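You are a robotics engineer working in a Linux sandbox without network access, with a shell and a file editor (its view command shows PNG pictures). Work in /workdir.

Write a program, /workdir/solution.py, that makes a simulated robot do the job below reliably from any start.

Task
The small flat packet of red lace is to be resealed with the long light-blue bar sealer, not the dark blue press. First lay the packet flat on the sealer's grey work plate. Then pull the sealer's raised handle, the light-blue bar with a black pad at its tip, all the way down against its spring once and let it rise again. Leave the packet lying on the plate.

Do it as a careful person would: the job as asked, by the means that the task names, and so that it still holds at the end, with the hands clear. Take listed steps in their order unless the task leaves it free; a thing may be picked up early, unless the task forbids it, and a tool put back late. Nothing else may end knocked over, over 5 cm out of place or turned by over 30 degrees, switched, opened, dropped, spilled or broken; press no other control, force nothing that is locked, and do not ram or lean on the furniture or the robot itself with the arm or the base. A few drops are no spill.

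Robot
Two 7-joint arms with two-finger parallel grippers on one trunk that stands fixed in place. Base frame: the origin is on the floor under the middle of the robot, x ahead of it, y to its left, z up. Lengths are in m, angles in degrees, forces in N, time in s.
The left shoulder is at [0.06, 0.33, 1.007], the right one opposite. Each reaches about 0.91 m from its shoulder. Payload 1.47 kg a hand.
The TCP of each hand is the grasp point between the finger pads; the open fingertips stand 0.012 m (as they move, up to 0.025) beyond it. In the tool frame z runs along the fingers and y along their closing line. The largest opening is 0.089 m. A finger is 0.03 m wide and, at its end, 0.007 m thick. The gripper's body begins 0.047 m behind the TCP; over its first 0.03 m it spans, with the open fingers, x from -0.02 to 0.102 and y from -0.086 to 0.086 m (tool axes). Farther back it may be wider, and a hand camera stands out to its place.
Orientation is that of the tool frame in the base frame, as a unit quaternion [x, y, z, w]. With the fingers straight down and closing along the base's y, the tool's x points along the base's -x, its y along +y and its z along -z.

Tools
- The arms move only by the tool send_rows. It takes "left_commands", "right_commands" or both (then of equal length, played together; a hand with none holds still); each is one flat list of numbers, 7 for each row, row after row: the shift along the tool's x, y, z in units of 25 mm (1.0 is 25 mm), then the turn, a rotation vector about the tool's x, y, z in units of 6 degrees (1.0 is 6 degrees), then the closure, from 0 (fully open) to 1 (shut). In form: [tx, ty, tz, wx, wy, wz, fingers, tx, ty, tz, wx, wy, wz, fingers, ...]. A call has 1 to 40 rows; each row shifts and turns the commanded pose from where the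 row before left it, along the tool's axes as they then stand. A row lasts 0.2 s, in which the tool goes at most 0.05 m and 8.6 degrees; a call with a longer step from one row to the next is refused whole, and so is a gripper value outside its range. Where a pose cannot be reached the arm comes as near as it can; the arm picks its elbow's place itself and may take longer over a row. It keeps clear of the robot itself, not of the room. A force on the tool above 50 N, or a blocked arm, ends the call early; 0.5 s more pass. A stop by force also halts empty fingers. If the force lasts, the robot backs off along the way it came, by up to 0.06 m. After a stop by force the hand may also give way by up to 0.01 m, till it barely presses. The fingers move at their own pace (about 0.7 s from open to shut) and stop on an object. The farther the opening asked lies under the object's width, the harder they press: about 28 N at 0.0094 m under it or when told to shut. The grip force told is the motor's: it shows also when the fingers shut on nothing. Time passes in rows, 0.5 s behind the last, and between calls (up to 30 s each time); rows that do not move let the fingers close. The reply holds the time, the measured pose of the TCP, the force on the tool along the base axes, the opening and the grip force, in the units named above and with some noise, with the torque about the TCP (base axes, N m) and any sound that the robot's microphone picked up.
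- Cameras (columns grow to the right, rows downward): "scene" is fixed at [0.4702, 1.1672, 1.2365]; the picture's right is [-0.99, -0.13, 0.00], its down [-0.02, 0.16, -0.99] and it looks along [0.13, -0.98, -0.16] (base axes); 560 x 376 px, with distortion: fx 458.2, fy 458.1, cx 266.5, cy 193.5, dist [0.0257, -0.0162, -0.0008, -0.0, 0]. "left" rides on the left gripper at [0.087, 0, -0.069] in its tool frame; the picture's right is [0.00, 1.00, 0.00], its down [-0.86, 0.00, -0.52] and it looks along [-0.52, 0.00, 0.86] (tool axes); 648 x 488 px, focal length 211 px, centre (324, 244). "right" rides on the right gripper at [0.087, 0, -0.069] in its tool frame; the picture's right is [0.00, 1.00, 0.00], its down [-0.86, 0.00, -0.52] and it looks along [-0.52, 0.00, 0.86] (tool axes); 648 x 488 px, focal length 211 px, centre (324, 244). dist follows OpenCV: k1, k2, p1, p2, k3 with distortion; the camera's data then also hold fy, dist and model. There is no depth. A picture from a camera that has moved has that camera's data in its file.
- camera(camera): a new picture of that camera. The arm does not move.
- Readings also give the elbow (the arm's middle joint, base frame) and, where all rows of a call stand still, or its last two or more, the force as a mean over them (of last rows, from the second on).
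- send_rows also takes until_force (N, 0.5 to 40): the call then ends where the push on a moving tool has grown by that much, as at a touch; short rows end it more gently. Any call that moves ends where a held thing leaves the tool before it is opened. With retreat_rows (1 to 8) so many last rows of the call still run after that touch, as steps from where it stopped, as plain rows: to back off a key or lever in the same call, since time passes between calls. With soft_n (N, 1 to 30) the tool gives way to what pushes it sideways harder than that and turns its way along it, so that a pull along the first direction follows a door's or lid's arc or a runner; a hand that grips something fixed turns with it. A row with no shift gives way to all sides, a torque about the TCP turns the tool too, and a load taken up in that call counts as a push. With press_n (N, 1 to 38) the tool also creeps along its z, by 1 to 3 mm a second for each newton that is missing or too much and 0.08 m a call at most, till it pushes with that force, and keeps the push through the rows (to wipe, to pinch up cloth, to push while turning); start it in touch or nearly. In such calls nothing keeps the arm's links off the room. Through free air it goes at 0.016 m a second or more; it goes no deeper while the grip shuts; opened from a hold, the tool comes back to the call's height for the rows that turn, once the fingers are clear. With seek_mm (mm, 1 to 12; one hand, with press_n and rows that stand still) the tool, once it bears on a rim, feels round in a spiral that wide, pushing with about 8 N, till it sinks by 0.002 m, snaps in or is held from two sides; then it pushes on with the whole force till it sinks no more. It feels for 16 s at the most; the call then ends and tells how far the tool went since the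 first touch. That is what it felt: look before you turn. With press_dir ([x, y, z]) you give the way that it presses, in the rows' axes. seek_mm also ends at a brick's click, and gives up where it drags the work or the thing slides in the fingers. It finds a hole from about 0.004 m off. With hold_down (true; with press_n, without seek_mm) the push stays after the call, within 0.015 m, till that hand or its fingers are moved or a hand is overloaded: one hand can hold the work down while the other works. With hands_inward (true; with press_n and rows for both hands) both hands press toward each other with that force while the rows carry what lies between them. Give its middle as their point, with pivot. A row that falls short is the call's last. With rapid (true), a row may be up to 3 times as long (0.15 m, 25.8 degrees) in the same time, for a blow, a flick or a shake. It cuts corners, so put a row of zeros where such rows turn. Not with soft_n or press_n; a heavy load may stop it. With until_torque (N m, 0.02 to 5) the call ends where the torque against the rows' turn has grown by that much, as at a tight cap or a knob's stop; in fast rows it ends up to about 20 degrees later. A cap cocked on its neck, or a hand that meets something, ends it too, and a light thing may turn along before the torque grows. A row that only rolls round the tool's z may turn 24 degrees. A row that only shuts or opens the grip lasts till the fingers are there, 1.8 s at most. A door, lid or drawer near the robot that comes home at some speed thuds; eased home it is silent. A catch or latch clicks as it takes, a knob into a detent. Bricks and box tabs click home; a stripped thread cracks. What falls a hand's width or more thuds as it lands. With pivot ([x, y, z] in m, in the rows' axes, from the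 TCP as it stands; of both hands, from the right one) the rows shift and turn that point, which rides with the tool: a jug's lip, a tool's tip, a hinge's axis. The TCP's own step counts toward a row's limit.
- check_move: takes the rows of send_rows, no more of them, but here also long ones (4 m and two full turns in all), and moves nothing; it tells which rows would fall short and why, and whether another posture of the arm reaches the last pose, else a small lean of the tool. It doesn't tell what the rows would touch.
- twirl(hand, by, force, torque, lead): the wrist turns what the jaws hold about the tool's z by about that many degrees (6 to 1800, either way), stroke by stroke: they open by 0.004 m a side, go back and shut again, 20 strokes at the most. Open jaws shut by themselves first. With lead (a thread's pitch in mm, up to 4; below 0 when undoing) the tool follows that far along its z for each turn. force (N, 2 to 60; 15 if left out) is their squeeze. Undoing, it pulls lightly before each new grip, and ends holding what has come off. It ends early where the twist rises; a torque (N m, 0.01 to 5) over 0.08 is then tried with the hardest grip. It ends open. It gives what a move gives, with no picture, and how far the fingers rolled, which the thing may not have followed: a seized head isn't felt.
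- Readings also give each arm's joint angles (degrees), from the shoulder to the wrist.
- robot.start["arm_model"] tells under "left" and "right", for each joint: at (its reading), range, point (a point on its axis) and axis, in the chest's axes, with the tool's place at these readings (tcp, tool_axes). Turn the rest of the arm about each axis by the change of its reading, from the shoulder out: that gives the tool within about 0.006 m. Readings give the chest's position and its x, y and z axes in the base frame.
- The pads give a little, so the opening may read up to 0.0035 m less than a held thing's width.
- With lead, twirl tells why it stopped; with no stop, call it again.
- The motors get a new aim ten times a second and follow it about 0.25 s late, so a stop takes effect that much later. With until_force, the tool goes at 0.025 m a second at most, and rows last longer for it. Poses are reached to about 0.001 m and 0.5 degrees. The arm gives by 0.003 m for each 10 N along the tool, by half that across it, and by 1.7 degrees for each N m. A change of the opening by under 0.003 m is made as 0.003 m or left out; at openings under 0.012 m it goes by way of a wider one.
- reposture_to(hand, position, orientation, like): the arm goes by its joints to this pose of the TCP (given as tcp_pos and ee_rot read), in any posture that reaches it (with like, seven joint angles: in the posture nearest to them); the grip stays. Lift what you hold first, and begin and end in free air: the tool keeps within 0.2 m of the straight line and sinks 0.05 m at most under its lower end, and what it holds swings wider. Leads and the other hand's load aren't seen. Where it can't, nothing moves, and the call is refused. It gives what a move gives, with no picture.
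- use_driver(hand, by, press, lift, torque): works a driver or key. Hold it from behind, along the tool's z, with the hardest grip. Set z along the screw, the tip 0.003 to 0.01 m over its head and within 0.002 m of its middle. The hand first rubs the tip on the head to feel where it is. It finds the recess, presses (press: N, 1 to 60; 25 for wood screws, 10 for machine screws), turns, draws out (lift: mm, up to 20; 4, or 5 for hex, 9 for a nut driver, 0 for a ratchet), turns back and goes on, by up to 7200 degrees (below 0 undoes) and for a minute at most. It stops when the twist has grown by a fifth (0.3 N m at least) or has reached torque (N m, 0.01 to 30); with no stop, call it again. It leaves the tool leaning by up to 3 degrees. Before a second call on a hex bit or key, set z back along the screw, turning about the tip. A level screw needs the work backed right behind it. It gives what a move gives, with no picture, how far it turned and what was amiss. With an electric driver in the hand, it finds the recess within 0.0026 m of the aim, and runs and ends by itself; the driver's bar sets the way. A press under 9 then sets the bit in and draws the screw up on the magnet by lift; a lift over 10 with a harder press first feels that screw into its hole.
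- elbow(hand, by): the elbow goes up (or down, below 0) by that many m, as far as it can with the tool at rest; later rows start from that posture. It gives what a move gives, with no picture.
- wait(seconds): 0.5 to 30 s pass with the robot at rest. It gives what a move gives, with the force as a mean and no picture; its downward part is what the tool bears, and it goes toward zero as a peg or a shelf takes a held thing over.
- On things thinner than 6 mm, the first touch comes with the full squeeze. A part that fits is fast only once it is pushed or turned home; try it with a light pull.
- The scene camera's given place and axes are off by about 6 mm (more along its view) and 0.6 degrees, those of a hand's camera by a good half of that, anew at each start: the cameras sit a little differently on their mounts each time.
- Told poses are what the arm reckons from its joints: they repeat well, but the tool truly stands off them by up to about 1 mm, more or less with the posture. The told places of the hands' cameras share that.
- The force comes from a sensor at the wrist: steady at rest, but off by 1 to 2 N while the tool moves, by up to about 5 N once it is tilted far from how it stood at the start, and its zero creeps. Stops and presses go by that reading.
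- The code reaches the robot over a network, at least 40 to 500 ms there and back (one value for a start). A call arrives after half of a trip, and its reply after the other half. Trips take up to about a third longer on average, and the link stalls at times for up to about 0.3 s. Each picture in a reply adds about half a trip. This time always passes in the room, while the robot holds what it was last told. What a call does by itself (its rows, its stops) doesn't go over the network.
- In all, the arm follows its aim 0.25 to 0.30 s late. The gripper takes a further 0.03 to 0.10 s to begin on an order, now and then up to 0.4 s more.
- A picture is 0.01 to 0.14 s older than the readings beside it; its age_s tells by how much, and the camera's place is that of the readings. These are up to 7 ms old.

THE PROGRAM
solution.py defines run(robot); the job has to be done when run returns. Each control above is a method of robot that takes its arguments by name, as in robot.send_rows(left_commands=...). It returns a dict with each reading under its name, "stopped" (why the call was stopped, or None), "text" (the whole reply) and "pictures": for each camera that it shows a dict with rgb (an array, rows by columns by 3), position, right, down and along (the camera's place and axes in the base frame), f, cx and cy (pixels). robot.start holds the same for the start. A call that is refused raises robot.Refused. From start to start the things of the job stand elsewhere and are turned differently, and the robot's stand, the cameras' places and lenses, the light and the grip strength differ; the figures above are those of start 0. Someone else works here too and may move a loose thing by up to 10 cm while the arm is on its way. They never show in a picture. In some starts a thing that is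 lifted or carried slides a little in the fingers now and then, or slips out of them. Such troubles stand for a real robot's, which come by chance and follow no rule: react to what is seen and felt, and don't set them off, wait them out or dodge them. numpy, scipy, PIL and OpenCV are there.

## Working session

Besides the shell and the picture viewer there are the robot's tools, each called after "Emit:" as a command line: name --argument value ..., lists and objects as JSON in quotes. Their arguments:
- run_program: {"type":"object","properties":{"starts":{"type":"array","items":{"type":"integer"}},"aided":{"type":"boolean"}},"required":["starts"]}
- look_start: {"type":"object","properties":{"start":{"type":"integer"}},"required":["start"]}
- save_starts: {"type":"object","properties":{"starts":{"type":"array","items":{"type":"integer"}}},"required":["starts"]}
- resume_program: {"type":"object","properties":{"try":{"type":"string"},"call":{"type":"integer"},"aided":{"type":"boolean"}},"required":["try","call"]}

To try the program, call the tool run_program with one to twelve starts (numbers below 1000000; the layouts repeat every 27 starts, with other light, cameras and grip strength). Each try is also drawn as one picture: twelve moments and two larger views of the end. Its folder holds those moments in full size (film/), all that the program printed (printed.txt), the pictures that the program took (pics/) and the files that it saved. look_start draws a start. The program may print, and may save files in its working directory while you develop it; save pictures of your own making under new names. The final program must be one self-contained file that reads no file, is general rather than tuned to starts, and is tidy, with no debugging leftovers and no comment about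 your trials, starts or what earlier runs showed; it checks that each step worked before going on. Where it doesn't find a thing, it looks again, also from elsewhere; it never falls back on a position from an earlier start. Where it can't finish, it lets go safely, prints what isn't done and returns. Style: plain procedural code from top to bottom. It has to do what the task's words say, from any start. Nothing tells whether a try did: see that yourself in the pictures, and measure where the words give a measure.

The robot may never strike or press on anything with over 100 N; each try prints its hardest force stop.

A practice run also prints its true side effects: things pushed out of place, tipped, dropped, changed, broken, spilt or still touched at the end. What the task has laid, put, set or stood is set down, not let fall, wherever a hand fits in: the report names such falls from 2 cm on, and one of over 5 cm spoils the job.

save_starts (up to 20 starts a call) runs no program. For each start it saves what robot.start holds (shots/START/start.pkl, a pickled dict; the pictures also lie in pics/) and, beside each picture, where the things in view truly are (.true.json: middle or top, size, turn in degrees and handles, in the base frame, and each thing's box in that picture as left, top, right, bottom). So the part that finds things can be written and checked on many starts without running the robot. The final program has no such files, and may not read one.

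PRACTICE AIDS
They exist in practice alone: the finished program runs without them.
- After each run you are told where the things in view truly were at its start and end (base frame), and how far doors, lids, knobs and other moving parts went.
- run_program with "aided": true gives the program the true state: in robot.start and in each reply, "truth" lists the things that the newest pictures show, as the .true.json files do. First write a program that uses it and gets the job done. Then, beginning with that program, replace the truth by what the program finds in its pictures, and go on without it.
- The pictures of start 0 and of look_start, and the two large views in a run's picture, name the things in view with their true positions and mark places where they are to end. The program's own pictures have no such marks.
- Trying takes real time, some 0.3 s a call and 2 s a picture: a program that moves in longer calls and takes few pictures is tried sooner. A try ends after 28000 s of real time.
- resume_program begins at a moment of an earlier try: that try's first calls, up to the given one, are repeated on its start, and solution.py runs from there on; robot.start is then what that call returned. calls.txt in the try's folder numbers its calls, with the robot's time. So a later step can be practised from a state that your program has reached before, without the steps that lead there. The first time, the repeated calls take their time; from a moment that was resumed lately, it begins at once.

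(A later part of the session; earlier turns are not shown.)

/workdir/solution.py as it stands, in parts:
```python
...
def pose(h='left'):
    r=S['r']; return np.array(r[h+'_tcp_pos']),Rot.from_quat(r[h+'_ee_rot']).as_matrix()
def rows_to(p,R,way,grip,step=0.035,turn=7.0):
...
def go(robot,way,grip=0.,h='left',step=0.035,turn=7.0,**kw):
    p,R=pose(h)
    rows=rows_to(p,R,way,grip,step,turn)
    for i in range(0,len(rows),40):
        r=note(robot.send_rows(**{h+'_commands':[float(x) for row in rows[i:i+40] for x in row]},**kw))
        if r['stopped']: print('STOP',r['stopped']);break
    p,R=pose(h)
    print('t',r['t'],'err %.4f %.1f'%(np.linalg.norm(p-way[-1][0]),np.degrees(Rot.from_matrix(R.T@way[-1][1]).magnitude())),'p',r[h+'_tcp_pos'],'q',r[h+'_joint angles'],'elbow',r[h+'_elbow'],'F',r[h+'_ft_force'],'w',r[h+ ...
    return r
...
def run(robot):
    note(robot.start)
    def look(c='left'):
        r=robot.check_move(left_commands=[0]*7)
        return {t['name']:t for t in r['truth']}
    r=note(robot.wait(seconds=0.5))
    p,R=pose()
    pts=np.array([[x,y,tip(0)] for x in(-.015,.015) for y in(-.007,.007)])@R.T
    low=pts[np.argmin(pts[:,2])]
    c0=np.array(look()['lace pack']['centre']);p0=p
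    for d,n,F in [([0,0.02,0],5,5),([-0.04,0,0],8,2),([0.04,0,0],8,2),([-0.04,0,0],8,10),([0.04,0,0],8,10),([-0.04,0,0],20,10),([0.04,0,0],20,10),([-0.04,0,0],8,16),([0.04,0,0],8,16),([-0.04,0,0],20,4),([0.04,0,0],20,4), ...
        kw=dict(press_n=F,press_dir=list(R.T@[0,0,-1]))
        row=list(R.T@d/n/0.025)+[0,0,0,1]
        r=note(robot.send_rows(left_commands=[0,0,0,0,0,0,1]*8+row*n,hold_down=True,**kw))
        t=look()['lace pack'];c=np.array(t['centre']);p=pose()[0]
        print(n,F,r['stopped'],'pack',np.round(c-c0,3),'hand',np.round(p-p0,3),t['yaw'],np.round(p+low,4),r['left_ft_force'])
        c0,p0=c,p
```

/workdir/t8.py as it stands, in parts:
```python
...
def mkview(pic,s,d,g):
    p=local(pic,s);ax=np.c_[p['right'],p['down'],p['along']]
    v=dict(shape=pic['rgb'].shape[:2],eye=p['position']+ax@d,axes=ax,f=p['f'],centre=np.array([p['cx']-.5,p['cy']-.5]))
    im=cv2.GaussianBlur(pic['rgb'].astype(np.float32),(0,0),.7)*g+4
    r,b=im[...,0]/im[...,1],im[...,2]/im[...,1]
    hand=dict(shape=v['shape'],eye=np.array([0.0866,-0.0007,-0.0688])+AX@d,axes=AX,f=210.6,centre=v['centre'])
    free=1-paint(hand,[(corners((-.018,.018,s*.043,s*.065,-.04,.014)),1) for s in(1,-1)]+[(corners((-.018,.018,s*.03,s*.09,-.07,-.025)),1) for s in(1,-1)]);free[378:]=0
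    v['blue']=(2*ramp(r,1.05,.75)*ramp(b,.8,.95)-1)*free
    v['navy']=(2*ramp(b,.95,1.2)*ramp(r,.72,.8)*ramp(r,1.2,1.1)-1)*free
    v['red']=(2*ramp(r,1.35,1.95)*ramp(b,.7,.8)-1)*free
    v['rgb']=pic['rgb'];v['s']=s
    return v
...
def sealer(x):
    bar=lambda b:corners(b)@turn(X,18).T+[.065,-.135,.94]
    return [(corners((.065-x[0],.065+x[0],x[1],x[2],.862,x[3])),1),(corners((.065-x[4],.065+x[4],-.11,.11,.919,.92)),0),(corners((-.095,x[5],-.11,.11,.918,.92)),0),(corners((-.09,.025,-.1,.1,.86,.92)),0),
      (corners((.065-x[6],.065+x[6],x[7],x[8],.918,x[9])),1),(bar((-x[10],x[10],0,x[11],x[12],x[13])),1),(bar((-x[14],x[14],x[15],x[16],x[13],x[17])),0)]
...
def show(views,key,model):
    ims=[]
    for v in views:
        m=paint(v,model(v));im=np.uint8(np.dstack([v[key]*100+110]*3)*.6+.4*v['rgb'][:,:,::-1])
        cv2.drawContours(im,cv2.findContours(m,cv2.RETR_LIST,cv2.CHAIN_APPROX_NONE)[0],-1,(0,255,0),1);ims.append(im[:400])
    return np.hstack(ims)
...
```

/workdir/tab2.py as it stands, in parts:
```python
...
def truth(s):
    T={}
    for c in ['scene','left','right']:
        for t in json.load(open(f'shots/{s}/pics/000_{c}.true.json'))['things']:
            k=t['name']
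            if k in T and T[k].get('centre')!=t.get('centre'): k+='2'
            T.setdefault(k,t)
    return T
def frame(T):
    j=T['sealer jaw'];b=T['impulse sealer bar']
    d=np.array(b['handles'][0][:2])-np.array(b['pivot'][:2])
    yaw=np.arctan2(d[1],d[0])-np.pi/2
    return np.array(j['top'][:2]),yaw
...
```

View /workdir/view/a.png

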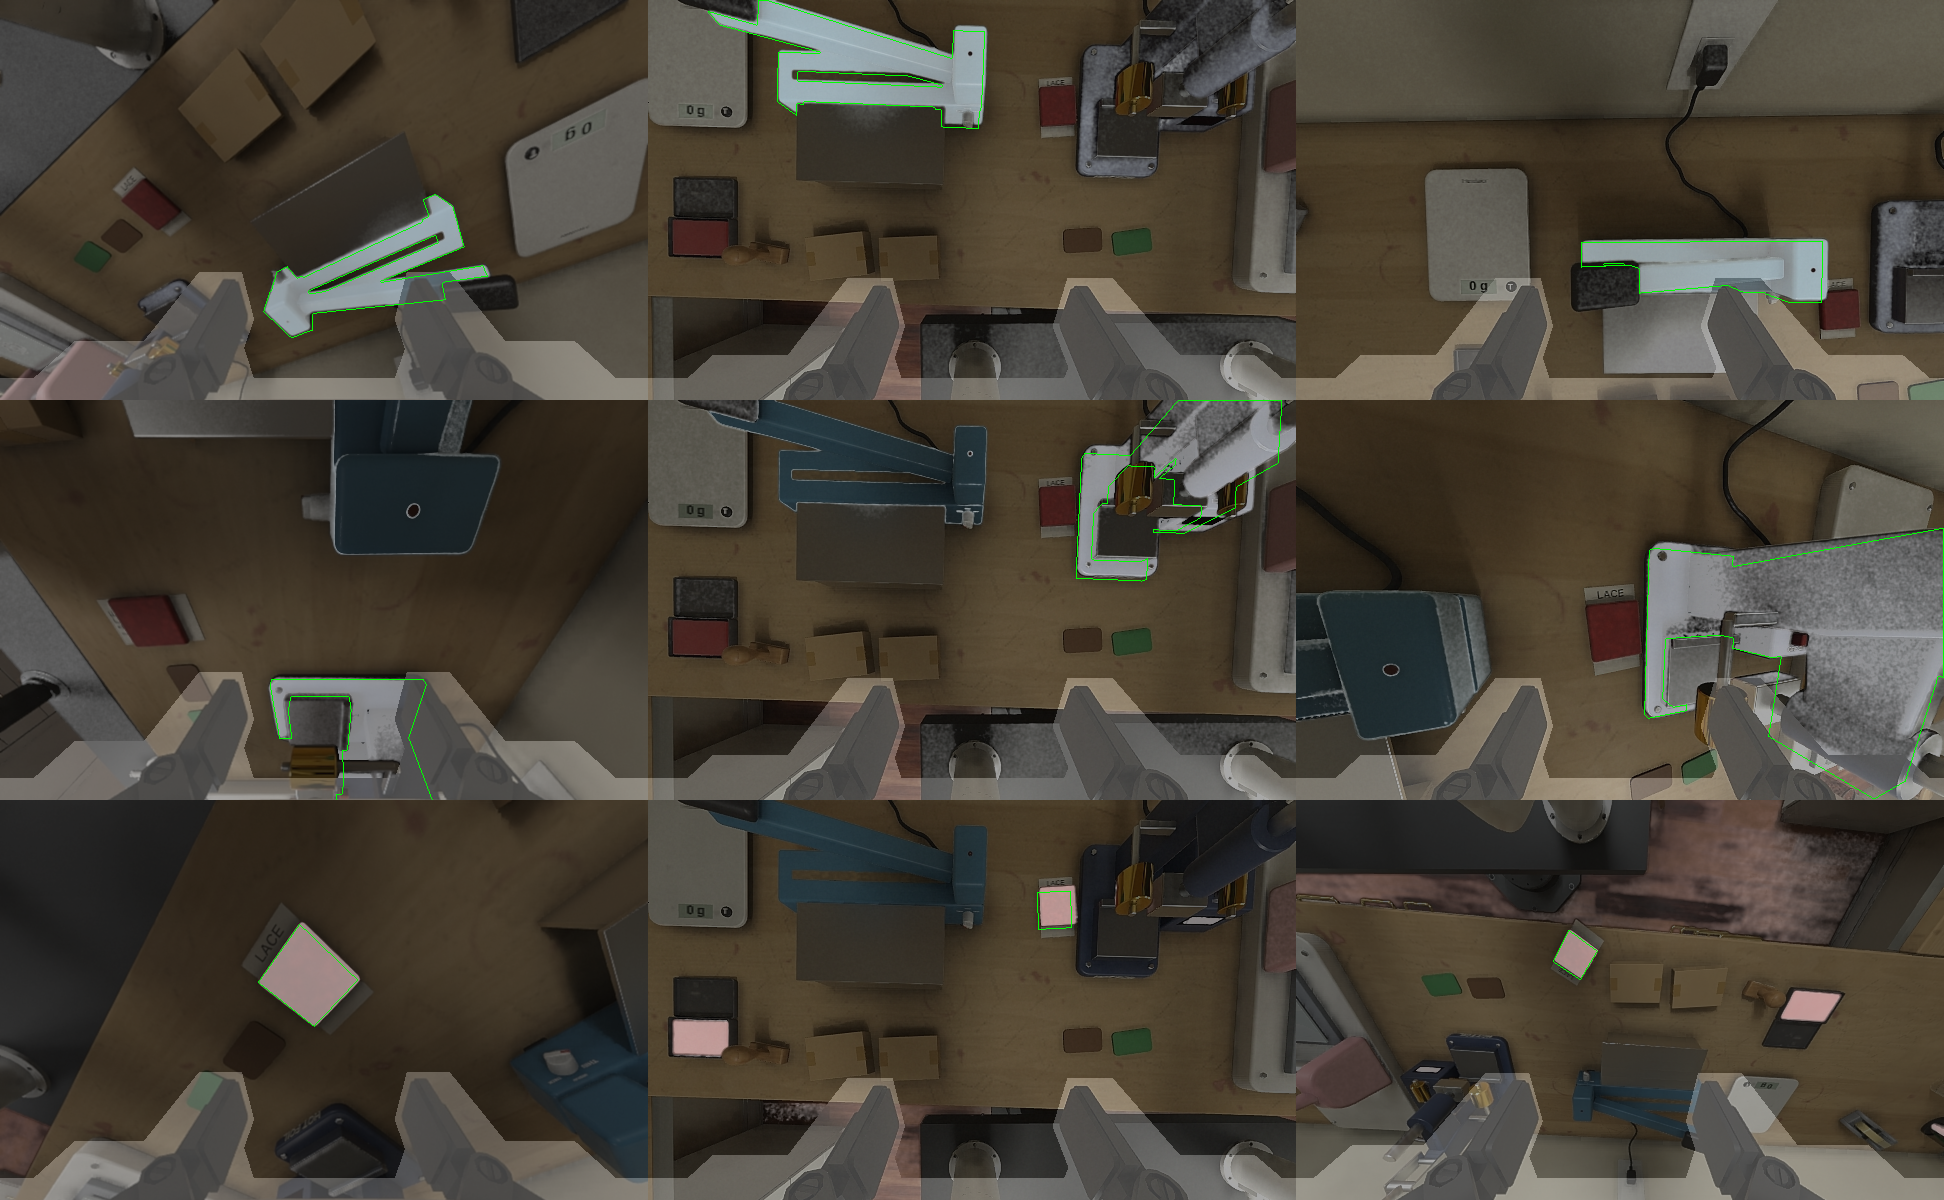

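```bash
cd /workdir; cat > sol.py <<'E'
"""Lays the packet of lace on the bar sealer's work plate, then works the sealer's handle once.

The left arm does the job, guided by its own camera. A pose is a pair (place, axes) in the base
frame. A box is (x0, x1, y0, y1, z0, z1). The frames of the sealer and the press have x pointing
to their backs, y to the left and z up from the floor.
"""
from itertools import product
from types import SimpleNamespace

import cv2
import numpy as np
from scipy.spatial.transform import Rotation

X, Y, Z = np.eye(3)

# Heights of the bench and of the sealer's work plate.
BENCH, PLATE = 0.86, 0.92

# The sealer. The bar and its pad are given from the hinge, with the bar lying shut.
WORK_PLATE = (-0.095, 0.025, -0.11, 0.11, BENCH, PLATE)
SEALER_BASE = (0.026, 0.104, -0.172, 0.145, BENCH, 0.917)
HOT_STRIP = (0.06, 0.07, -0.11, 0.11, 0.917, 0.919)
HINGE_BLOCK = (0.026, 0.104, -0.173, -0.13, 0.917, 0.961)
TIMER_DIAL = (0.004, 0.026, -0.161, -0.139, 0.889, 0.911)
HINGE = np.array([0.065, -0.135, 0.94])
BAR = (-0.014, 0.014, 0.0, 0.268, -0.014, 0.008)
PAD = (-0.018, 0.018, 0.224, 0.285, 0.008, 0.0265)
PAD_TOP = np.array([0.0, 0.254, 0.0265])
BAR_RAISED = 18.0
# The wall behind the sealer, the shelf over it and the shelf's brackets.
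WALL = [(0.275, 0.5, -1, 1, BENCH, 2), (0.06, 0.5, -1, 1, 1.37, 2), (0.16, 0.5, -1, 1, 1.25, 2)]

# The press.
PRESS_BASE = (-0.055, 0.163, -0.066, 0.066, BENCH, 0.876)
PRESS_CONTROL = (0.035, 0.12, -0.135, -0.07, BENCH, 0.94)
PRESS_ANVIL = (-0.028, 0.054, -0.044, 0.044, 0.876, 0.901)
PRESS_COLUMN = (0.066, 0.138, -0.02, 0.02, 0.876, 1.08)
PRESS_DIE = (-0.014, 0.034, -0.034, 0.034, 0.955, 0.985)
PRESS_FOIL = (-0.012, 0.035, 0.04, 0.08, 0.961, 0.999)
PRESS_HEAD = (-0.01, 0.08, -0.02, 0.02, 1.0, 1.062)
PRESS_METAL = [(-0.02, 0.1, 0.02, 0.068, 0.972, 0.988), (-0.002, 0.11, -0.027, 0.027, 1.06, 1.15),
               (-0.015, 0.08, -0.016, 0.016, 1.15, 1.35)]

# The packet and the red lace in it, from the middle of its underside, x along its length.
PACKET = (-0.052, 0.052, -0.032, 0.032, 0.0, 0.011)
LACE = (-0.032, 0.032, -0.0285, 0.0285, 0.002, 0.010)

# The hand behind its fingers, in the tool frame: body, camera, camera arm and plug.
HAND = [(-0.025, 0.025, -0.057, 0.057, -0.08, -0.047), (-0.038, 0.038, -0.055, 0.055, -0.15, -0.08),
        (0.066, 0.104, -0.018, 0.018, -0.1, -0.063), (0.035, 0.07, -0.008, 0.008, -0.13, -0.09),
        (-0.056, -0.03, -0.015, 0.015, -0.128, -0.082)]
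SHOULDER = np.array([0.06, 0.33, 1.007])

# Openings of the fingers: widest, around the packet, holding it, shut.
WIDE, AROUND, HOLD, SHUT = 0.089, 0.079, 0.052, 0.0
# Room round the hand: the least that is accepted, and what is plenty.
LEAST_ROOM, AMPLE_ROOM = 0.009, 0.022


class CannotFinish(Exception):
    """Ends the job early; its text says why."""


# ---------------------------------------------------------------- geometry

def turn(axis, degrees):
    return cv2.Rodrigues(np.asarray(axis, float) * np.radians(degrees))[0]


def corners(box):
    return np.array(list(product(box[0:2], box[2:4], box[4:6])), float)


def flat_pose(x, y, yaw, z=0.0):
    return np.array([x, y, z]), turn(Z, yaw)


def out_of(pose, points):
    """Points given in the frame of the pose, in the base frame."""
    return np.asarray(points) @ pose[1].T + pose[0]


def into(pose, points):
    """Points given in the base frame, in the frame of the pose."""
    return (np.asarray(points) - pose[0]) @ pose[1]


def shifted(pose, by):
    return pose[0] + by, pose[1]


def yaw_of(pose):
    return np.degrees(np.arctan2(pose[1][1, 0], pose[1][0, 0]))


def wrapped(degrees, period=360):
    return (degrees + period / 2) % period - period / 2


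def hand_axes(yaw, lean=0.0, roll=0.0):
    """Fingers down and the camera toward yaw; the wrist leans back by lean and left by roll."""
    return turn(Z, yaw) @ turn(X, -roll) @ np.diag([1.0, -1.0, -1.0]) @ turn(Y, lean)


def bar_pose(sealer, angle):
    return out_of(sealer, HINGE), sealer[1] @ turn(X, angle)


def fingertip(width):
    """How far the fingertips stand beyond the TCP; the fingers swing on links."""
    return np.sqrt(0.055 ** 2 - (width / 2 - 0.009) ** 2) - 0.030


def finger_boxes(width):
    half, tip = width / 2, fingertip(width)
    parts = [(0.015, half, half + 0.0075, tip - 0.047, tip),
             (0.010, half, half + 0.0135, tip - 0.047, tip - 0.012),
             (0.015, half, half + 0.028, tip - 0.055, tip - 0.04),
             (0.015, 0.02, half + 0.042, tip - 0.08, tip - 0.055)]
    return [(-x, x, s * y0, s * y1, z0, z1) for x, y0, y1, z0, z1 in parts for s in (1, -1)]


def lowest_tip(axes):
    """From the TCP to where the shut fingertips touch something level."""
    tips = corners((-0.015, 0.015, -0.007, 0.007, fingertip(SHUT), fingertip(SHUT))) @ axes.T
    return tips[tips[:, 2] < tips[:, 2].min() + 0.001].mean(axis=0)


def steps_along(start, way, step, swing):
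    """The poses from start through those of the way, at most step and swing apart."""
    poses = []
    for place, axes in way:
        shift, spin = place - start[0], Rotation.from_matrix(start[1].T @ axes).as_rotvec()
        count = max(np.linalg.norm(shift) / step, np.degrees(np.linalg.norm(spin)) / swing, 1)
        for part in np.linspace(0, 1, int(np.ceil(count)) + 1)[1:]:
            poses.append((start[0] + part * shift, start[1] @ cv2.Rodrigues(part * spin)[0]))
        start = place, axes
    return poses


# ---------------------------------------------------------------- seeing

def ramp(values, low, high):
    return np.clip((values - low) / (high - low), 0, 1)


def pixels(view, points):
    seen = into(view.camera, points)
    return seen[:, :2] / np.maximum(seen[:, 2:], 0.01) * view.focal + view.centre


def on_level(view, spots, z):
    """Where the rays through these pixels meet the height z."""
    rays = np.c_[(spots - view.centre) / view.focal, np.ones(len(spots))] @ view.camera[1].T
    return view.camera[0] + rays * (z - view.camera[0][2]) / np.minimum(rays[:, 2:], -0.05)


def paint(view, solids):
    """The outline of the solids (pose, box, 1 or 0) in the view; later ones cover earlier ones."""
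    canvas = np.zeros(view.shape, np.uint8)
    for pose, box, value in solids:
        outline = cv2.convexHull(np.int32(np.round(16 * pixels(view, out_of(pose, corners(box))))))
        cv2.fillConvexPoly(canvas, outline, value, cv2.LINE_8, 4)
    return canvas


def overlap(view, colour, solids):
    """Pixels of the outline that have the colour (+1), less those that do not (-1)."""
    mask = paint(view, solids)
    return cv2.mean(colour, mask)[0] * cv2.countNonZero(mask)


def agreement(view, colour, solids):
    """The share of the visible outline that has the colour; 0 if most of it is hidden."""
    inside = colour[paint(view, solids) > 0]
    seen = np.count_nonzero(inside)
    return np.count_nonzero(inside > 0) / seen if seen > max(0.5 * len(inside), 50) else 0.0


def climb(score, guess, steps, rounds=5):
    """Improves the guess by ever smaller steps; gives it back with its score."""
    guess, steps = np.array(guess, float), np.diag(steps)
    best = score(guess)
    for _ in range(rounds):
        before = None
        while before != best:
            before = best
            for step in (*steps, *-steps):
                while (value := score(guess + step)) > best:
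                    guess, best = guess + step, value
        steps = steps / 2
    return guess, best


def plain_view(picture, mount_error):
    axes = np.c_[picture["right"], picture["down"], picture["along"]]
    return SimpleNamespace(camera=(picture["position"] + axes @ mount_error, axes),
                           shape=picture["rgb"].shape[:2], focal=picture["f"],
                           centre=np.array([picture["cx"], picture["cy"]]) - 0.5)


def find_mount_error(pictures, hand, width):
    """How far the camera sits off its told place, from the open fingers in its pictures.

    The hand's pose is that of the last picture.
    """
    fingers = [(hand, box, 1) for box in finger_boxes(width)[:4]]
    light = np.max([cv2.GaussianBlur(np.float32(p["rgb"].max(axis=2)), (0, 0), 0.7) for p in pictures], axis=0)
    told = plain_view(pictures[-1], np.zeros(3))
    black = np.percentile(light[paint(told, fingers) > 0], 35)
    dark = np.float32(1 - 2 * ramp(light, 1.3 * black, 2.7 * black))
    dark[int(pixels(told, out_of(hand, [[0.015, 0, -0.023]]))[0, 1]):] = 0
    return climb(lambda error: overlap(plain_view(pictures[-1], error), dark, fingers),
                 np.zeros(3), [0.002, 0.002, 0.004])[0]


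def find_colour_gains(pictures):
    """Gains for red, green and blue that take out the colour cast, judged by the bench's wood."""
    rgb = np.concatenate([cv2.blur(p["rgb"], (5, 5)).reshape(-1, 3) for p in pictures]) + 1.0
    red, blue = rgb[:, 0] / rgb[:, 1], rgb[:, 2] / rgb[:, 1]
    wood = (red > 1.05) & (red < 1.35) & (blue > 0.58) & (blue < 0.82) & (rgb[:, 1] > 60)
    if wood.mean() < 0.02:
        return np.ones(3, np.float32)
    return np.float32([1.19 / np.median(red[wood]), 1, 0.71 / np.median(blue[wood])])


def make_view(job, picture, hand, width):
    """A picture as colour maps: 1 for the colour, -1 for others, 0 where the hand is in the way."""
    view = plain_view(picture, job.mount_error)
    free = np.float32(1 - cv2.dilate(paint(view, [(hand, box, 1) for box in finger_boxes(width)]), np.ones((5, 5))))
    free[int(pixels(view, out_of(hand, [[0.022, 0, -0.047]]))[0, 1]):] = 0
    view.rgb = cv2.GaussianBlur(np.float32(picture["rgb"]), (0, 0), 0.7) * job.gains + 4
    red, blue = view.rgb[..., 0] / view.rgb[..., 1], view.rgb[..., 2] / view.rgb[..., 1]
    view.blue = free * (2 * ramp(red, 1.05, 0.75) * ramp(blue, 0.85, 1.05) - 1)
    view.navy = free * (2 * ramp(blue, 0.95, 1.2) * ramp(red, 0.72, 0.8) * ramp(red, 1.2, 1.1) - 1)
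    view.red = free * (2 * ramp(red, 1.35, 1.95) * ramp(blue, 0.7, 0.8) - 1)
    return view


def look(job):
    picture = job.robot.camera(camera="left")["pictures"]["left"]
    return make_view(job, picture, hand_pose(job), job.reply["left_width"])


def patches(colour, least):
    """The pixels of each connected patch of the colour, largest first."""
    mask = cv2.morphologyEx(np.uint8(colour > 0), cv2.MORPH_OPEN, np.ones((3, 3)))
    _, labels, stats, _ = cv2.connectedComponentsWithStats(mask)
    order = 1 + np.argsort(-stats[1:, cv2.CC_STAT_AREA])
    return [np.argwhere(labels == i)[:, ::-1] for i in order if stats[i, cv2.CC_STAT_AREA] >= least]


def sealer_solids(pose, angle=BAR_RAISED):
    bar = bar_pose(pose, angle)
    return [(pose, SEALER_BASE, 1), (pose, HOT_STRIP, 0), (pose, WORK_PLATE, 0), (pose, TIMER_DIAL, 0),
            (pose, HINGE_BLOCK, 1), (bar, BAR, 1), (bar, PAD, 0)]


def press_solids(pose):
    return [(pose, PRESS_BASE, 1), (pose, PRESS_CONTROL, 1), (pose, PRESS_ANVIL, 0), (pose, PRESS_COLUMN, 1),
            (pose, PRESS_DIE, 0), (pose, PRESS_FOIL, 0), (pose, PRESS_HEAD, 1)]


def fit_appliance(views, colour, solids, guesses):
    """The pose at which the solids best cover the colour in the views, or None if none does."""
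    def score(x):
        return sum(overlap(view, getattr(view, colour), solids(flat_pose(*x))) for view in views)

    if not guesses:
        return None
    rough = max((climb(score, guess, [0.02, 0.02, 6], 2) for guess in guesses), key=lambda fit: fit[1])[0]
    pose = flat_pose(*climb(score, rough, [0.006, 0.006, 2], 4)[0])
    return pose if agreement(views[-1], getattr(views[-1], colour), solids(pose)) > 0.7 else None


def find_sealer(views):
    guesses = []
    for spots in patches(views[-1].blue, 400)[:2]:
        points = on_level(views[-1], spots, 0.94)[:, :2]
        along = np.linalg.eigh(np.cov(points.T))[1][:, 1]
        for side in (90, -90):
            yaw = np.degrees(np.arctan2(along[1], along[0])) + side
            guesses.append([*(points.mean(axis=0) - (turn(Z, yaw) @ [0.065, -0.03, 0])[:2]), yaw])
    return fit_appliance(views, "blue", sealer_solids, guesses)


def find_press(views, sealer):
    guesses = []
    for spots in patches(views[-1].navy, 400)[:3]:
        for z in (0.88, 0.98):
            middle = np.median(on_level(views[-1], spots, z), axis=0) - sealer[1] @ [0.06, 0, 0]
            guesses.append([*middle[:2], yaw_of(sealer)])
    return fit_appliance(views, "navy", press_solids, guesses)


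def pale_ends(view, pose):
    """How much of the packet's paler end stands out from the lace as white, from 0 to 1."""
    def colours(xs):
        spots = np.int32(np.round(pixels(view, out_of(pose, list(product(xs, np.linspace(-0.022, 0.022, 9), [0.002]))))))
        return view.rgb[spots[:, 1].clip(0, view.shape[0] - 1), spots[:, 0].clip(0, view.shape[1] - 1)]

    lace = np.median(colours([-0.015, 0.015])[:, 1])
    ends = [colours([side * 0.042, side * 0.047]) for side in (1, -1)]
    return max(np.mean((end[:, 1] > 1.8 * lace) & (end[:, 2] > 0.82 * end[:, 1])) for end in ends)


def fit_lace(view, spots, z):
    """The pose of a packet lying at height z that best explains a red patch, and how well it does."""
    colour = -np.abs(view.red)
    near = np.zeros(view.shape, np.uint8)
    near[spots[:, 1], spots[:, 0]] = 1
    near = cv2.dilate(near, np.ones((5, 5))) > 0
    colour[near] = view.red[near]
    (x, y), _, yaw = cv2.minAreaRect(np.float32(on_level(view, spots, z + 0.008)[:, :2]))
    fits = [climb(lambda p: overlap(view, colour, [(flat_pose(*p, z), LACE, 1)]), [x, y, yaw + side], [0.004, 0.004, 4])
            for side in (0, 90)]
    fits = [(flat_pose(*p, z), score / colour[colour > 0].sum()) for p, score in fits]
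    return max(fits, key=lambda fit: fit[1] + 0.05 * pale_ends(view, fit[0]))


def over_plate(job, point):
    x, y, _ = into(job.sealer, point)
    return WORK_PLATE[0] < x < SEALER_BASE[1] and WORK_PLATE[2] < y < WORK_PLATE[3]


def find_packet(job, view):
    """The pose of the packet lying flat on the bench or the plate, or None."""
    best, least = None, 0.8
    for spots, z in product(patches(view.red, 120)[:8], (BENCH, PLATE)):
        points = on_level(view, spots, z + 0.008)
        area = cv2.contourArea(cv2.convexHull(np.float32(points[:, :2])))
        if 0.0015 < area < 0.006 and (z == BENCH or over_plate(job, points.mean(axis=0))):
            pose, fit = fit_lace(view, spots, z)
            if fit > least and pale_ends(view, pose) > 0.5:
                best, least = pose, fit
    return best


# ---------------------------------------------------------------- moving

def hand_pose(job, hand="left"):
    return np.array(job.reply[hand + "_tcp_pos"]), Rotation.from_quat(job.reply[hand + "_ee_rot"]).as_matrix()


def rows_through(start, poses, width):
    rows = []
    for place, axes in poses:
        spin = Rotation.from_matrix(start[1].T @ axes).as_rotvec(degrees=True)
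        rows += [*into(start, place) / 0.025, *spin / 6, 1 - width / WIDE]
        start = place, axes
    return [float(number) for number in rows]


def move(job, way, width, step=0.025, rest=1, **options):
    """Takes the hand through the poses of the way; says whether it got there without a stop."""
    poses = steps_along(job.aim, way, step, min(8.0, 300 * step)) + [way[-1]] * rest
    for first in range(0, len(poses), 40):
        part = poses[first:first + 40]
        job.reply = job.robot.send_rows(left_commands=rows_through(job.aim, part, width), **options)
        job.aim, job.width = part[-1], width
        if job.reply["stopped"]:
            job.aim = hand_pose(job)
            return False
    return True


def feel(job, pose, force=3):
    """Goes slowly toward the pose; says whether the hand touched something on the way."""
    return not move(job, [pose], job.width, step=0.005, rest=0, until_force=force)


def set_fingers(job, width):
    move(job, [job.aim], width, rest=0)


def wrist_of(pose):
    """About where the wrist joint is, with the elbow up."""
    behind = out_of(pose, [0, 0, -0.247])
    inward = np.cross(pose[1][:, 2], np.cross((SHOULDER - behind) * [1, 1, 0], pose[1][:, 2]))
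    return behind + 0.076 * inward / np.linalg.norm(inward)


def hand_balls(boxes):
    """Points all over the boxes and the hand, then balls along the wrist: rows of x, y, z, radius."""
    balls = []
    for box in boxes + HAND:
        grid = [np.linspace(a, b, 2 + int(abs(b - a) / 0.025)) for a, b in zip(box[0::2], box[1::2])]
        balls += product(*grid, [0.0])
    return np.array(balls + [(0, 0, z, 0.048) for z in (-0.17, -0.21, -0.25)])


def list_obstacles(sealer, press):
    """The appliances, wall and shelf as arrays: middles, axes, half sizes and heights."""
    solids = [(pose, box) for pose, box, _ in sealer_solids(sealer)] + [(sealer, box) for box in WALL]
    if press is not None:
        solids += [(pose, box) for pose, box, _ in press_solids(press)] + [(press, box) for box in PRESS_METAL]
    return (np.array([out_of(pose, corners(box).mean(axis=0)) for pose, box in solids]),
            np.array([pose[1] for pose, _ in solids]),
            np.array([np.ptp(corners(box), axis=0) / 2 for _, box in solids]),
            np.array([out_of(pose, corners(box))[:, 2].max() for pose, box in solids]))


def room(job, way, balls, above=BENCH):
    """The least distance on the way between the hand and the obstacles that rise over a height."""
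    poses = [way[0]] + steps_along(way[0], way[1:], 0.025, 15)
    points = np.concatenate([out_of(pose, balls[:, :3]) for pose in poses] + [[wrist_of(pose) for pose in poses]])
    radii = np.r_[np.tile(balls[:, 3], len(poses)), np.full(len(poses), 0.08)]
    least = np.inf
    for middle, axes, half, top in zip(*job.obstacles):
        if top > above + 0.002:
            beyond = np.maximum(np.abs((points - middle) @ axes) - half, 0)
            least = min(least, (np.sqrt(np.einsum("ij,ij->i", beyond, beyond)) - radii).min())
    return least


def within_span(way):
    return all(0.15 < np.linalg.norm(wrist_of(pose) - SHOULDER) < 0.642 for pose in way)


def in_reach(job, way):
    rows = rows_through(job.aim, steps_along(job.aim, way, 0.3, 60), job.width)
    return "fall short" not in job.robot.check_move(left_commands=rows)["text"]


def route(job, goal):
    """The shortest way to the goal that has room enough, else the roomiest; and its room."""
    balls = hand_balls(finger_boxes(job.width))
    up, over = ((np.r_[place[:2], max(place[2], 1.07)], axes) for place, axes in (job.aim, goal))
    before = out_of(job.sealer, [-0.13, into(job.sealer, goal[0])[1], over[0][2]]), goal[1]
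    ways = [[goal], [over, goal], [up, over, goal], [before, goal], [up, before, goal], [up, before, over, goal]]
    rooms = [min(room(job, [job.aim] + way, balls), AMPLE_ROOM) if within_span(way[:-1]) else -1 for way in ways]
    best = int(np.argmax(np.round(rooms, 3)))
    return ways[best], rooms[best]


def travel(job, goal):
    """Takes the empty hand to the goal through free air; says whether it is there."""
    way, clear = route(job, goal)
    if clear < LEAST_ROOM / 2 or not move(job, way, job.width, step=0.025 if clear >= AMPLE_ROOM else 0.012):
        return False
    arrived = np.linalg.norm(hand_pose(job)[0] - goal[0]) < 0.006
    if not arrived:
        job.aim = hand_pose(job)
    return arrived


def choose(job, options, room_of):
    """The best plan among (cost, plan) that has room and is in reach; a plan is a list of poses."""
    rated = []
    for cost, plan in sorted(options, key=lambda option: option[0]):
        if within_span(plan):
            clear = room_of(plan)
            if clear >= LEAST_ROOM:
                rated.append((cost + 5000 * max(AMPLE_ROOM - clear, 0), plan))
            if sum(rating <= cost for rating, _ in rated) >= 6:
                break
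    for _, plan in sorted(rated, key=lambda option: option[0])[:15]:
        way, clear = route(job, plan[0])
        if clear >= LEAST_ROOM / 2 and in_reach(job, way + plan[1:]):
            return plan
    return None


# ---------------------------------------------------------------- finding the appliances

def lookout(job, x, y, z, lean=30):
    """A pose for looking down, at a place in the sealer's frame."""
    return out_of(job.sealer, [x, y, z]), hand_axes(yaw_of(job.sealer), lean)


def make_ready(job):
    """Takes the right hand out of the way, turns the left camera ahead and calibrates it."""
    robot = job.robot
    first, first_hand = job.reply["pictures"]["left"], hand_pose(job)
    right = hand_pose(job, "right")
    if right[0][1] > -0.28:
        aside = steps_along(right, [(np.array([min(right[0][0], 0.3), -0.3, max(right[0][2], 1.22)]), right[1])], 0.03, 8)
        job.reply = robot.send_rows(right_commands=rows_through(right, aside, WIDE))
    home = np.array([0.31, 0.36, 1.2]), hand_axes(0, 25)
    job.reply = robot.reposture_to(hand="left", position=list(home[0]), like=[0, -60, 0, 130, 0, 80, 0],
                                   orientation=list(Rotation.from_matrix(home[1]).as_quat()))
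    job.aim = hand_pose(job)
    move(job, [home], WIDE)
    picture, width = robot.camera(camera="left")["pictures"]["left"], job.reply["left_width"]
    job.mount_error = find_mount_error([first, picture], hand_pose(job), width)
    job.gains = find_colour_gains([first, picture])
    return make_view(job, first, first_hand, width), make_view(job, picture, hand_pose(job), width)


def find_appliances(job, first_view, view):
    """Finds the sealer and the press. Views from opposite sides cancel the camera's tilt error."""
    job.sealer = find_sealer([view, first_view])
    for y, yaw in ((0.36, 0), (0.55, 20), (0.2, -20), (0.6, 50)):
        if job.sealer is None:
            move(job, [(np.array([0.33, y, 1.2]), hand_axes(yaw, 45))], WIDE)
            job.sealer = find_sealer([look(job)])
    if job.sealer is None:
        raise CannotFinish("the light-blue sealer is nowhere to be seen")
    job.obstacles = list_obstacles(job.sealer, None)
    for y, z in ((-0.21, 1.16), (-0.17, 1.22), (-0.24, 1.12)):
        if travel(job, lookout(job, -0.13, y, z)):
            view = look(job)
            job.sealer = find_sealer([first_view, view]) or job.sealer
            job.press = find_press([first_view, view], job.sealer)
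            if job.press is not None:
                job.obstacles = list_obstacles(job.sealer, job.press)
                return view
    raise CannotFinish("the press, which the arm has to keep clear of, is nowhere to be seen")


# ---------------------------------------------------------------- laying the packet

def search_packet(job):
    """Looks for the packet from here, then from other places."""
    packet = find_packet(job, look(job))
    for spot in ((-0.13, -0.21, 1.16), (-0.13, -0.04, 1.14), (-0.17, -0.2, 1.1, 10), (0.04, -0.24, 1.1),
                 (-0.15, 0.08, 1.16, 15), (-0.15, -0.36, 1.14, 15)):
        if packet is None and travel(job, lookout(job, *spot)):
            set_fingers(job, WIDE)
            packet = find_packet(job, look(job))
    if packet is None:
        raise CannotFinish("the packet is nowhere to be seen")
    return packet


def lies_on_plate(job, packet):
    low, high = (pick(into(job.sealer, out_of(packet, corners(PACKET))), axis=0) for pick in (np.min, np.max))
    return (abs(packet[0][2] - PLATE) < 0.002 and low[0] > WORK_PLATE[0] - 0.002 and high[0] < WORK_PLATE[1] + 0.015
            and low[1] > WORK_PLATE[2] and high[1] < WORK_PLATE[3])


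def open_spot(job):
    """The middle of the bare bench in front of the gap between the sealer and the press."""
    gap = (out_of(job.sealer, [0, SEALER_BASE[2], BENCH]) + out_of(job.press, [0, PRESS_BASE[3], BENCH])) / 2
    return gap + job.sealer[1] @ [-0.11, 0.012, 0]


def holding_pose(middle, yaw, lean):
    """The hand holding a packet by its long sides, the fingertips just over its underside."""
    axes = hand_axes(yaw, lean)
    tip = axes @ [0, 0, fingertip(2 * PACKET[3] - 0.004)]
    return middle - tip + Z * (0.001 + 0.015 * np.sin(np.radians(lean))), axes


def plan_carry(job, packet):
    """Poses to take the packet to the plate: over it, holding it, lifted, ..., set down. Or None."""
    height, sealer_yaw = packet[0][2], yaw_of(job.sealer)
    lift = Z * (PLATE + 0.025 - height)
    options = []
    for side, lean, y, detour in product((0, 180), (0, 15, 30), (0.0, -0.02, -0.04), (False, True)):
        yaw = sealer_yaw + wrapped(yaw_of(packet) + side - sealer_yaw)
        if abs(yaw - sealer_yaw) < 140:
            hold = holding_pose(packet[0], yaw, lean)
            down = holding_pose(out_of(job.sealer, [-0.029, y, PLATE]), sealer_yaw, lean)
            plan = [shifted(hold, Z * 0.05), hold, shifted(hold, lift)]
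            if detour:
                plan.append(shifted(hold, (open_spot(job) - packet[0]) * [1, 1, 0] + lift))
            plan += [shifted(down, Z * 0.025), down]
            options.append((2 * lean + 0.2 * abs(yaw - sealer_yaw) - 200 * y + 10 * detour, plan))
    empty = hand_balls(finger_boxes(AROUND))

    def room_of(plan):
        held = hand_balls(finger_boxes(HOLD + 0.01))
        held = np.r_[held, np.c_[into(plan[1], out_of(packet, corners(PACKET))), np.zeros(8)]]
        return min(room(job, plan[:3], empty, height), room(job, plan[2:-1], held), room(job, plan[-2:], empty, PLATE))

    return choose(job, options, room_of)


def plan_slide(job, packet):
    """Poses for one fingertip stroke that slides the packet toward the open spot. Or None."""
    spot, start = into(job.sealer, open_spot(job)), into(job.sealer, packet[0])
    offsets = [np.zeros(3)] + [packet[1] @ [x, y, 0] for x, y in product((-0.02, 0, 0.02), (-0.017, 0, 0.017)) if x or y]
    options = []
    for lane in (-0.012, -0.027, 0.003):
        track = [start, [start[0] - 0.01, spot[1] + lane, BENCH], [spot[0] + 0.04, spot[1] + lane, BENCH], spot]
        track = out_of(job.sealer, track if start[0] > spot[0] + 0.06 else [start, spot])
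        lengths = np.r_[0, np.cumsum(np.linalg.norm(np.diff(track[:, :2], axis=0), axis=1))]
        marks = np.unique(np.minimum(lengths, 0.17))
        track = np.c_[np.interp(marks, lengths, track[:, 0]), np.interp(marks, lengths, track[:, 1]),
                      np.full(len(marks), packet[0][2] + PACKET[5])]
        for yaw, lean, roll, offset in product((0, -30, 30), (15, 0, 30, 45), (0, 10, 20, 30, -15, -30), offsets):
            axes = hand_axes(yaw_of(job.sealer) + yaw, lean, roll)
            stroke = [(point + offset - lowest_tip(axes), axes) for point in track]
            cost = 0.3 * abs(yaw) + 0.3 * abs(lean - 15) + 0.5 * abs(roll) + 700 * np.linalg.norm(offset)
            options.append((cost + 200 * abs(lane + 0.012), [shifted(stroke[0], Z * 0.045)] + stroke))
    balls = hand_balls(finger_boxes(SHUT))
    return choose(job, options, lambda plan: room(job, plan, balls, packet[0][2] + 0.02))


def look_closely(job, packet, over):
    """Goes over the packet and finds it again; gives its pose and how far that is from before."""
    if not travel(job, over):
        return None, np.inf
    now = find_packet(job, look(job))
    if now is None:
        return None, np.inf
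    return now, np.linalg.norm(now[0] - packet[0]) + 0.001 * abs(wrapped(yaw_of(now) - yaw_of(packet), 180))


def slide(job, plan):
    """Sets the shut fingertips on the packet and draws it along, slowly so that it follows."""
    if not feel(job, shifted(plan[1], -Z * 0.008)) or job.aim[0][2] > plan[1][0][2] + 0.006:
        move(job, [plan[0]], SHUT, step=0.012)
        return
    press = dict(press_n=6, press_dir=list(-plan[1][1][2]), hold_down=True)
    stroke = steps_along(plan[1], plan[2:], 0.0025, 8)
    last = plan[1]
    for first in range(0, len(stroke), 32):
        part = [last] * (3 if first else 8) + stroke[first:first + 32]
        job.reply = job.robot.send_rows(left_commands=rows_through(last, part, SHUT), **press)
        last = part[-1]
        if job.reply["stopped"] or np.hypot(*job.reply["left_ft_force"][:2]) > 9:
            break
    job.aim = hand_pose(job)
    move(job, [shifted(job.aim, Z * 0.055)], SHUT, step=0.012)
    job.aim = hand_pose(job)


def holding(job):
    return HOLD + 0.003 < job.reply["left_width"] < 0.07 and job.reply["left_gripper_force"] > 5


def set_down(job, pose):
    """Lowers the hand until the packet rests, opens the fingers and lifts them clear."""
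    feel(job, shifted(pose, -Z * 0.006))
    set_fingers(job, AROUND)
    move(job, [shifted(job.aim, Z * 0.05)], AROUND, step=0.012)


def carry(job, plan):
    """Takes the packet to the plate by the plan; says whether the fingers got down beside it."""
    if not move(job, [plan[0]], AROUND, step=0.01) or feel(job, plan[1]):
        move(job, [plan[0]], AROUND, step=0.012)
        return False
    set_fingers(job, HOLD)
    if holding(job) and move(job, plan[2:-1], HOLD, step=0.015) and holding(job):
        set_down(job, plan[-1])
    elif holding(job):
        set_down(job, (np.r_[job.aim[0][:2], plan[1][0][2]], job.aim[1]))
    else:
        set_fingers(job, AROUND)
        move(job, [(np.r_[job.aim[0][:2], plan[2][0][2] + 0.02], job.aim[1])], AROUND, step=0.012)
    return True


def lay_packet(job, packet):
    """Goes on until a look from above shows the packet flat on the plate."""
    close, hemmed_in = False, False
    for _ in range(24):
        packet = packet or search_packet(job)
        if lies_on_plate(job, packet):
            return
        to_carry = None if hemmed_in else plan_carry(job, packet)
        plan = to_carry or plan_slide(job, packet)
        if plan is None:
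            raise CannotFinish("the hand cannot get at the packet")
        width = AROUND if to_carry else SHUT
        if not close or job.width != width or np.linalg.norm(job.aim[0] - plan[0][0]) > 0.03:
            set_fingers(job, width)
            packet, change = look_closely(job, packet, plan[0])
            close = change < 0.025
            continue
        if to_carry:
            hemmed_in = not carry(job, plan)
            if not hemmed_in:
                travel(job, lookout(job, -0.13, -0.06, 1.12))
        else:
            travel(job, plan[0])
            slide(job, plan)
            hemmed_in = False
        packet, close = None, False
    raise CannotFinish("the packet would not come to lie on the plate")


# ---------------------------------------------------------------- working the handle

def on_pad(job, angle, axes):
    """The pose with the shut fingertips on the middle of the pad, the bar at this angle."""
    return out_of(bar_pose(job.sealer, angle), PAD_TOP) - lowest_tip(axes), axes


def bar_angle(job):
    """The angle of the bar as told by the fingertips on its pad."""
    place, axes = hand_pose(job)
    rise = place[2] + lowest_tip(axes)[2] - HINGE[2]
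    return np.degrees(np.arcsin(rise / np.linalg.norm(PAD_TOP)) - np.arctan2(PAD_TOP[2], PAD_TOP[1]))


def pull_handle(job):
    """Takes the handle down along its arc to the stop and lets it up; says whether it met the stop."""
    set_fingers(job, SHUT)
    for lean in (25, 35, 45):
        axes = hand_axes(yaw_of(job.sealer), lean)
        arc = [on_pad(job, angle, axes) for angle in (0, 6, 12, BAR_RAISED, BAR_RAISED + 9)]
        if within_span(arc) and in_reach(job, route(job, arc[-1])[0] + arc[::-1]) and travel(job, arc[-1]):
            break
    else:
        raise CannotFinish("the hand cannot get at the sealer's handle")
    move(job, [on_pad(job, BAR_RAISED + 1, axes)], SHUT, step=0.008)
    angle, stuck = bar_angle(job), 0
    for _ in range(30):
        # The arm gives under the spring, so each step is counted from where the hand truly is.
        step = 3.0 if angle > 4.5 and not stuck else 0.8
        free = move(job, [shifted(job.aim, on_pad(job, angle - step, axes)[0] - hand_pose(job)[0])], SHUT, step=0.005)
        before, angle = angle, bar_angle(job)
        stuck = stuck + 1 if before - angle < 0.25 * step else 0
        if not free or stuck >= (2 if angle < 1 else 5) or angle < -3 or np.linalg.norm(job.reply["left_ft_force"]) > 46:
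            break
    lowest = min(before, angle)
    move(job, [pose for pose in arc if pose[0][2] >= job.aim[0][2]], SHUT, step=0.008)
    return -2 < lowest < 1


def handle_is_up(job, view):
    angles = np.arange(0, BAR_RAISED + 4)
    scores = [overlap(view, view.blue, sealer_solids(job.sealer, angle)) for angle in angles]
    return angles[np.argmax(scores)] > BAR_RAISED - 4


def let_go(job):
    """Sets down whatever is held, opens the fingers and lifts the hand clear."""
    if job.aim is None:
        return
    if job.width == HOLD and holding(job):
        set_down(job, (np.r_[job.aim[0][:2], BENCH + 0.015], job.aim[1]))
    if job.obstacles is not None and travel(job, lookout(job, -0.13, -0.06, 1.12)):
        set_fingers(job, WIDE)


def run(robot):
    job = SimpleNamespace(robot=robot, reply=robot.start, aim=None, width=WIDE, obstacles=None)
    left_to_do = ["laying the packet on the plate", "pulling the handle down and letting it rise"]
    try:
        view = find_appliances(job, *make_ready(job))
        lay_packet(job, find_packet(job, view))
        left_to_do.pop(0)
        if not pull_handle(job):
            raise CannotFinish("the handle was not felt to reach its stop")
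        let_go(job)
        view = look(job)
        if not handle_is_up(job, view):
            raise CannotFinish("the handle has not risen again")
        left_to_do = ["leaving the packet on the plate"]
        lay_packet(job, find_packet(job, view))
        print("Done: the packet lies on the plate; the handle went down once and is up again.")
    except (CannotFinish, robot.Refused) as trouble:
        print(f"Not done: {' and '.join(left_to_do)} ({trouble}).")
        try:
            let_go(job)
        except robot.Refused as refusal:
            print(f"The hand could not be withdrawn ({refusal}).")
E
cat > dbg.txt <<'E'


# ======== debug wrapper
import time as _time
_G=globals(); _S={}
def _truth(r):
    for t in r.get('truth') or []:
        _S.setdefault('T',{})[t['name']]=t
def _wrap(name,show):
    f=_G[name]
    def g(*a,**k):
        t=_time.process_time(); r=f(*a,**k)
        try: print('  %s[%.1fs]'%(name,_time.process_time()-t),show(r,*a))
        except Exception as e: print('  %s ?'%name,repr(e))
        return r
    _G[name]=g
def _frame():
    T=_S['T'];j=T['sealer jaw'];b=T['impulse sealer bar']
    if 'F' not in _S:
        d=np.array(b['handles'][0][:2])-np.array(b['pivot'][:2]);_S['F']=flat_pose(*j['top'][:2],np.degrees(np.arctan2(d[1],d[0]))-90)
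    return _S['F']
def _r(x,n=3): return np.round(x,n).tolist()
def _pk(r,job,view):
    s='None' if r is None else 'at %s yaw %.0f'%(_r(into(job.sealer,r[0])),wrapped(yaw_of(r)-yaw_of(job.sealer),180))
    if 'T' in _S:
        t=_S['T']['lace pack']
        if r is None or t['tilt']>2: s+=' TRUE %s tilt %s yaw %s'%(_r(into(job.sealer,t['centre'])),t['tilt'],t['yaw'])
        if r is not None: s+=' err %s %.1f'%(_r((r[0]-t['centre']+[0,0,.0055])*1000,0),wrapped(yaw_of(r)-t['yaw']-90,180))
    return s
def _ap(r,off):
    if r is None or 'T' not in _S: return r and (_r(r[0]),round(yaw_of(r),1))
    F=_frame();return 'err %s %.1f'%(_r((into(F,r[0])-[0,off,0])*1000,1),yaw_of(r)-yaw_of(F))
def _plan(r,job,*a):
    if r is None: return None
    A=job.sealer[1].T@r[1][1]
    return 'yaw %.0f lean %.0f roll %.0f'%(yaw_of((0,A)),np.degrees(np.arcsin(A[2,0])),np.degrees(np.arcsin(-A[2,1]))),[_r(into(job.sealer,p[0])) for p in r[1:]]
_wrap('find_packet',_pk);_wrap('find_sealer',lambda r,*a:_ap(r,0));_wrap('find_press',lambda r,*a:_ap(r,-.415))
_wrap('find_mount_error',lambda r,*a:_r(r*1000,1));_wrap('plan_carry',_plan);_wrap('plan_slide',_plan)
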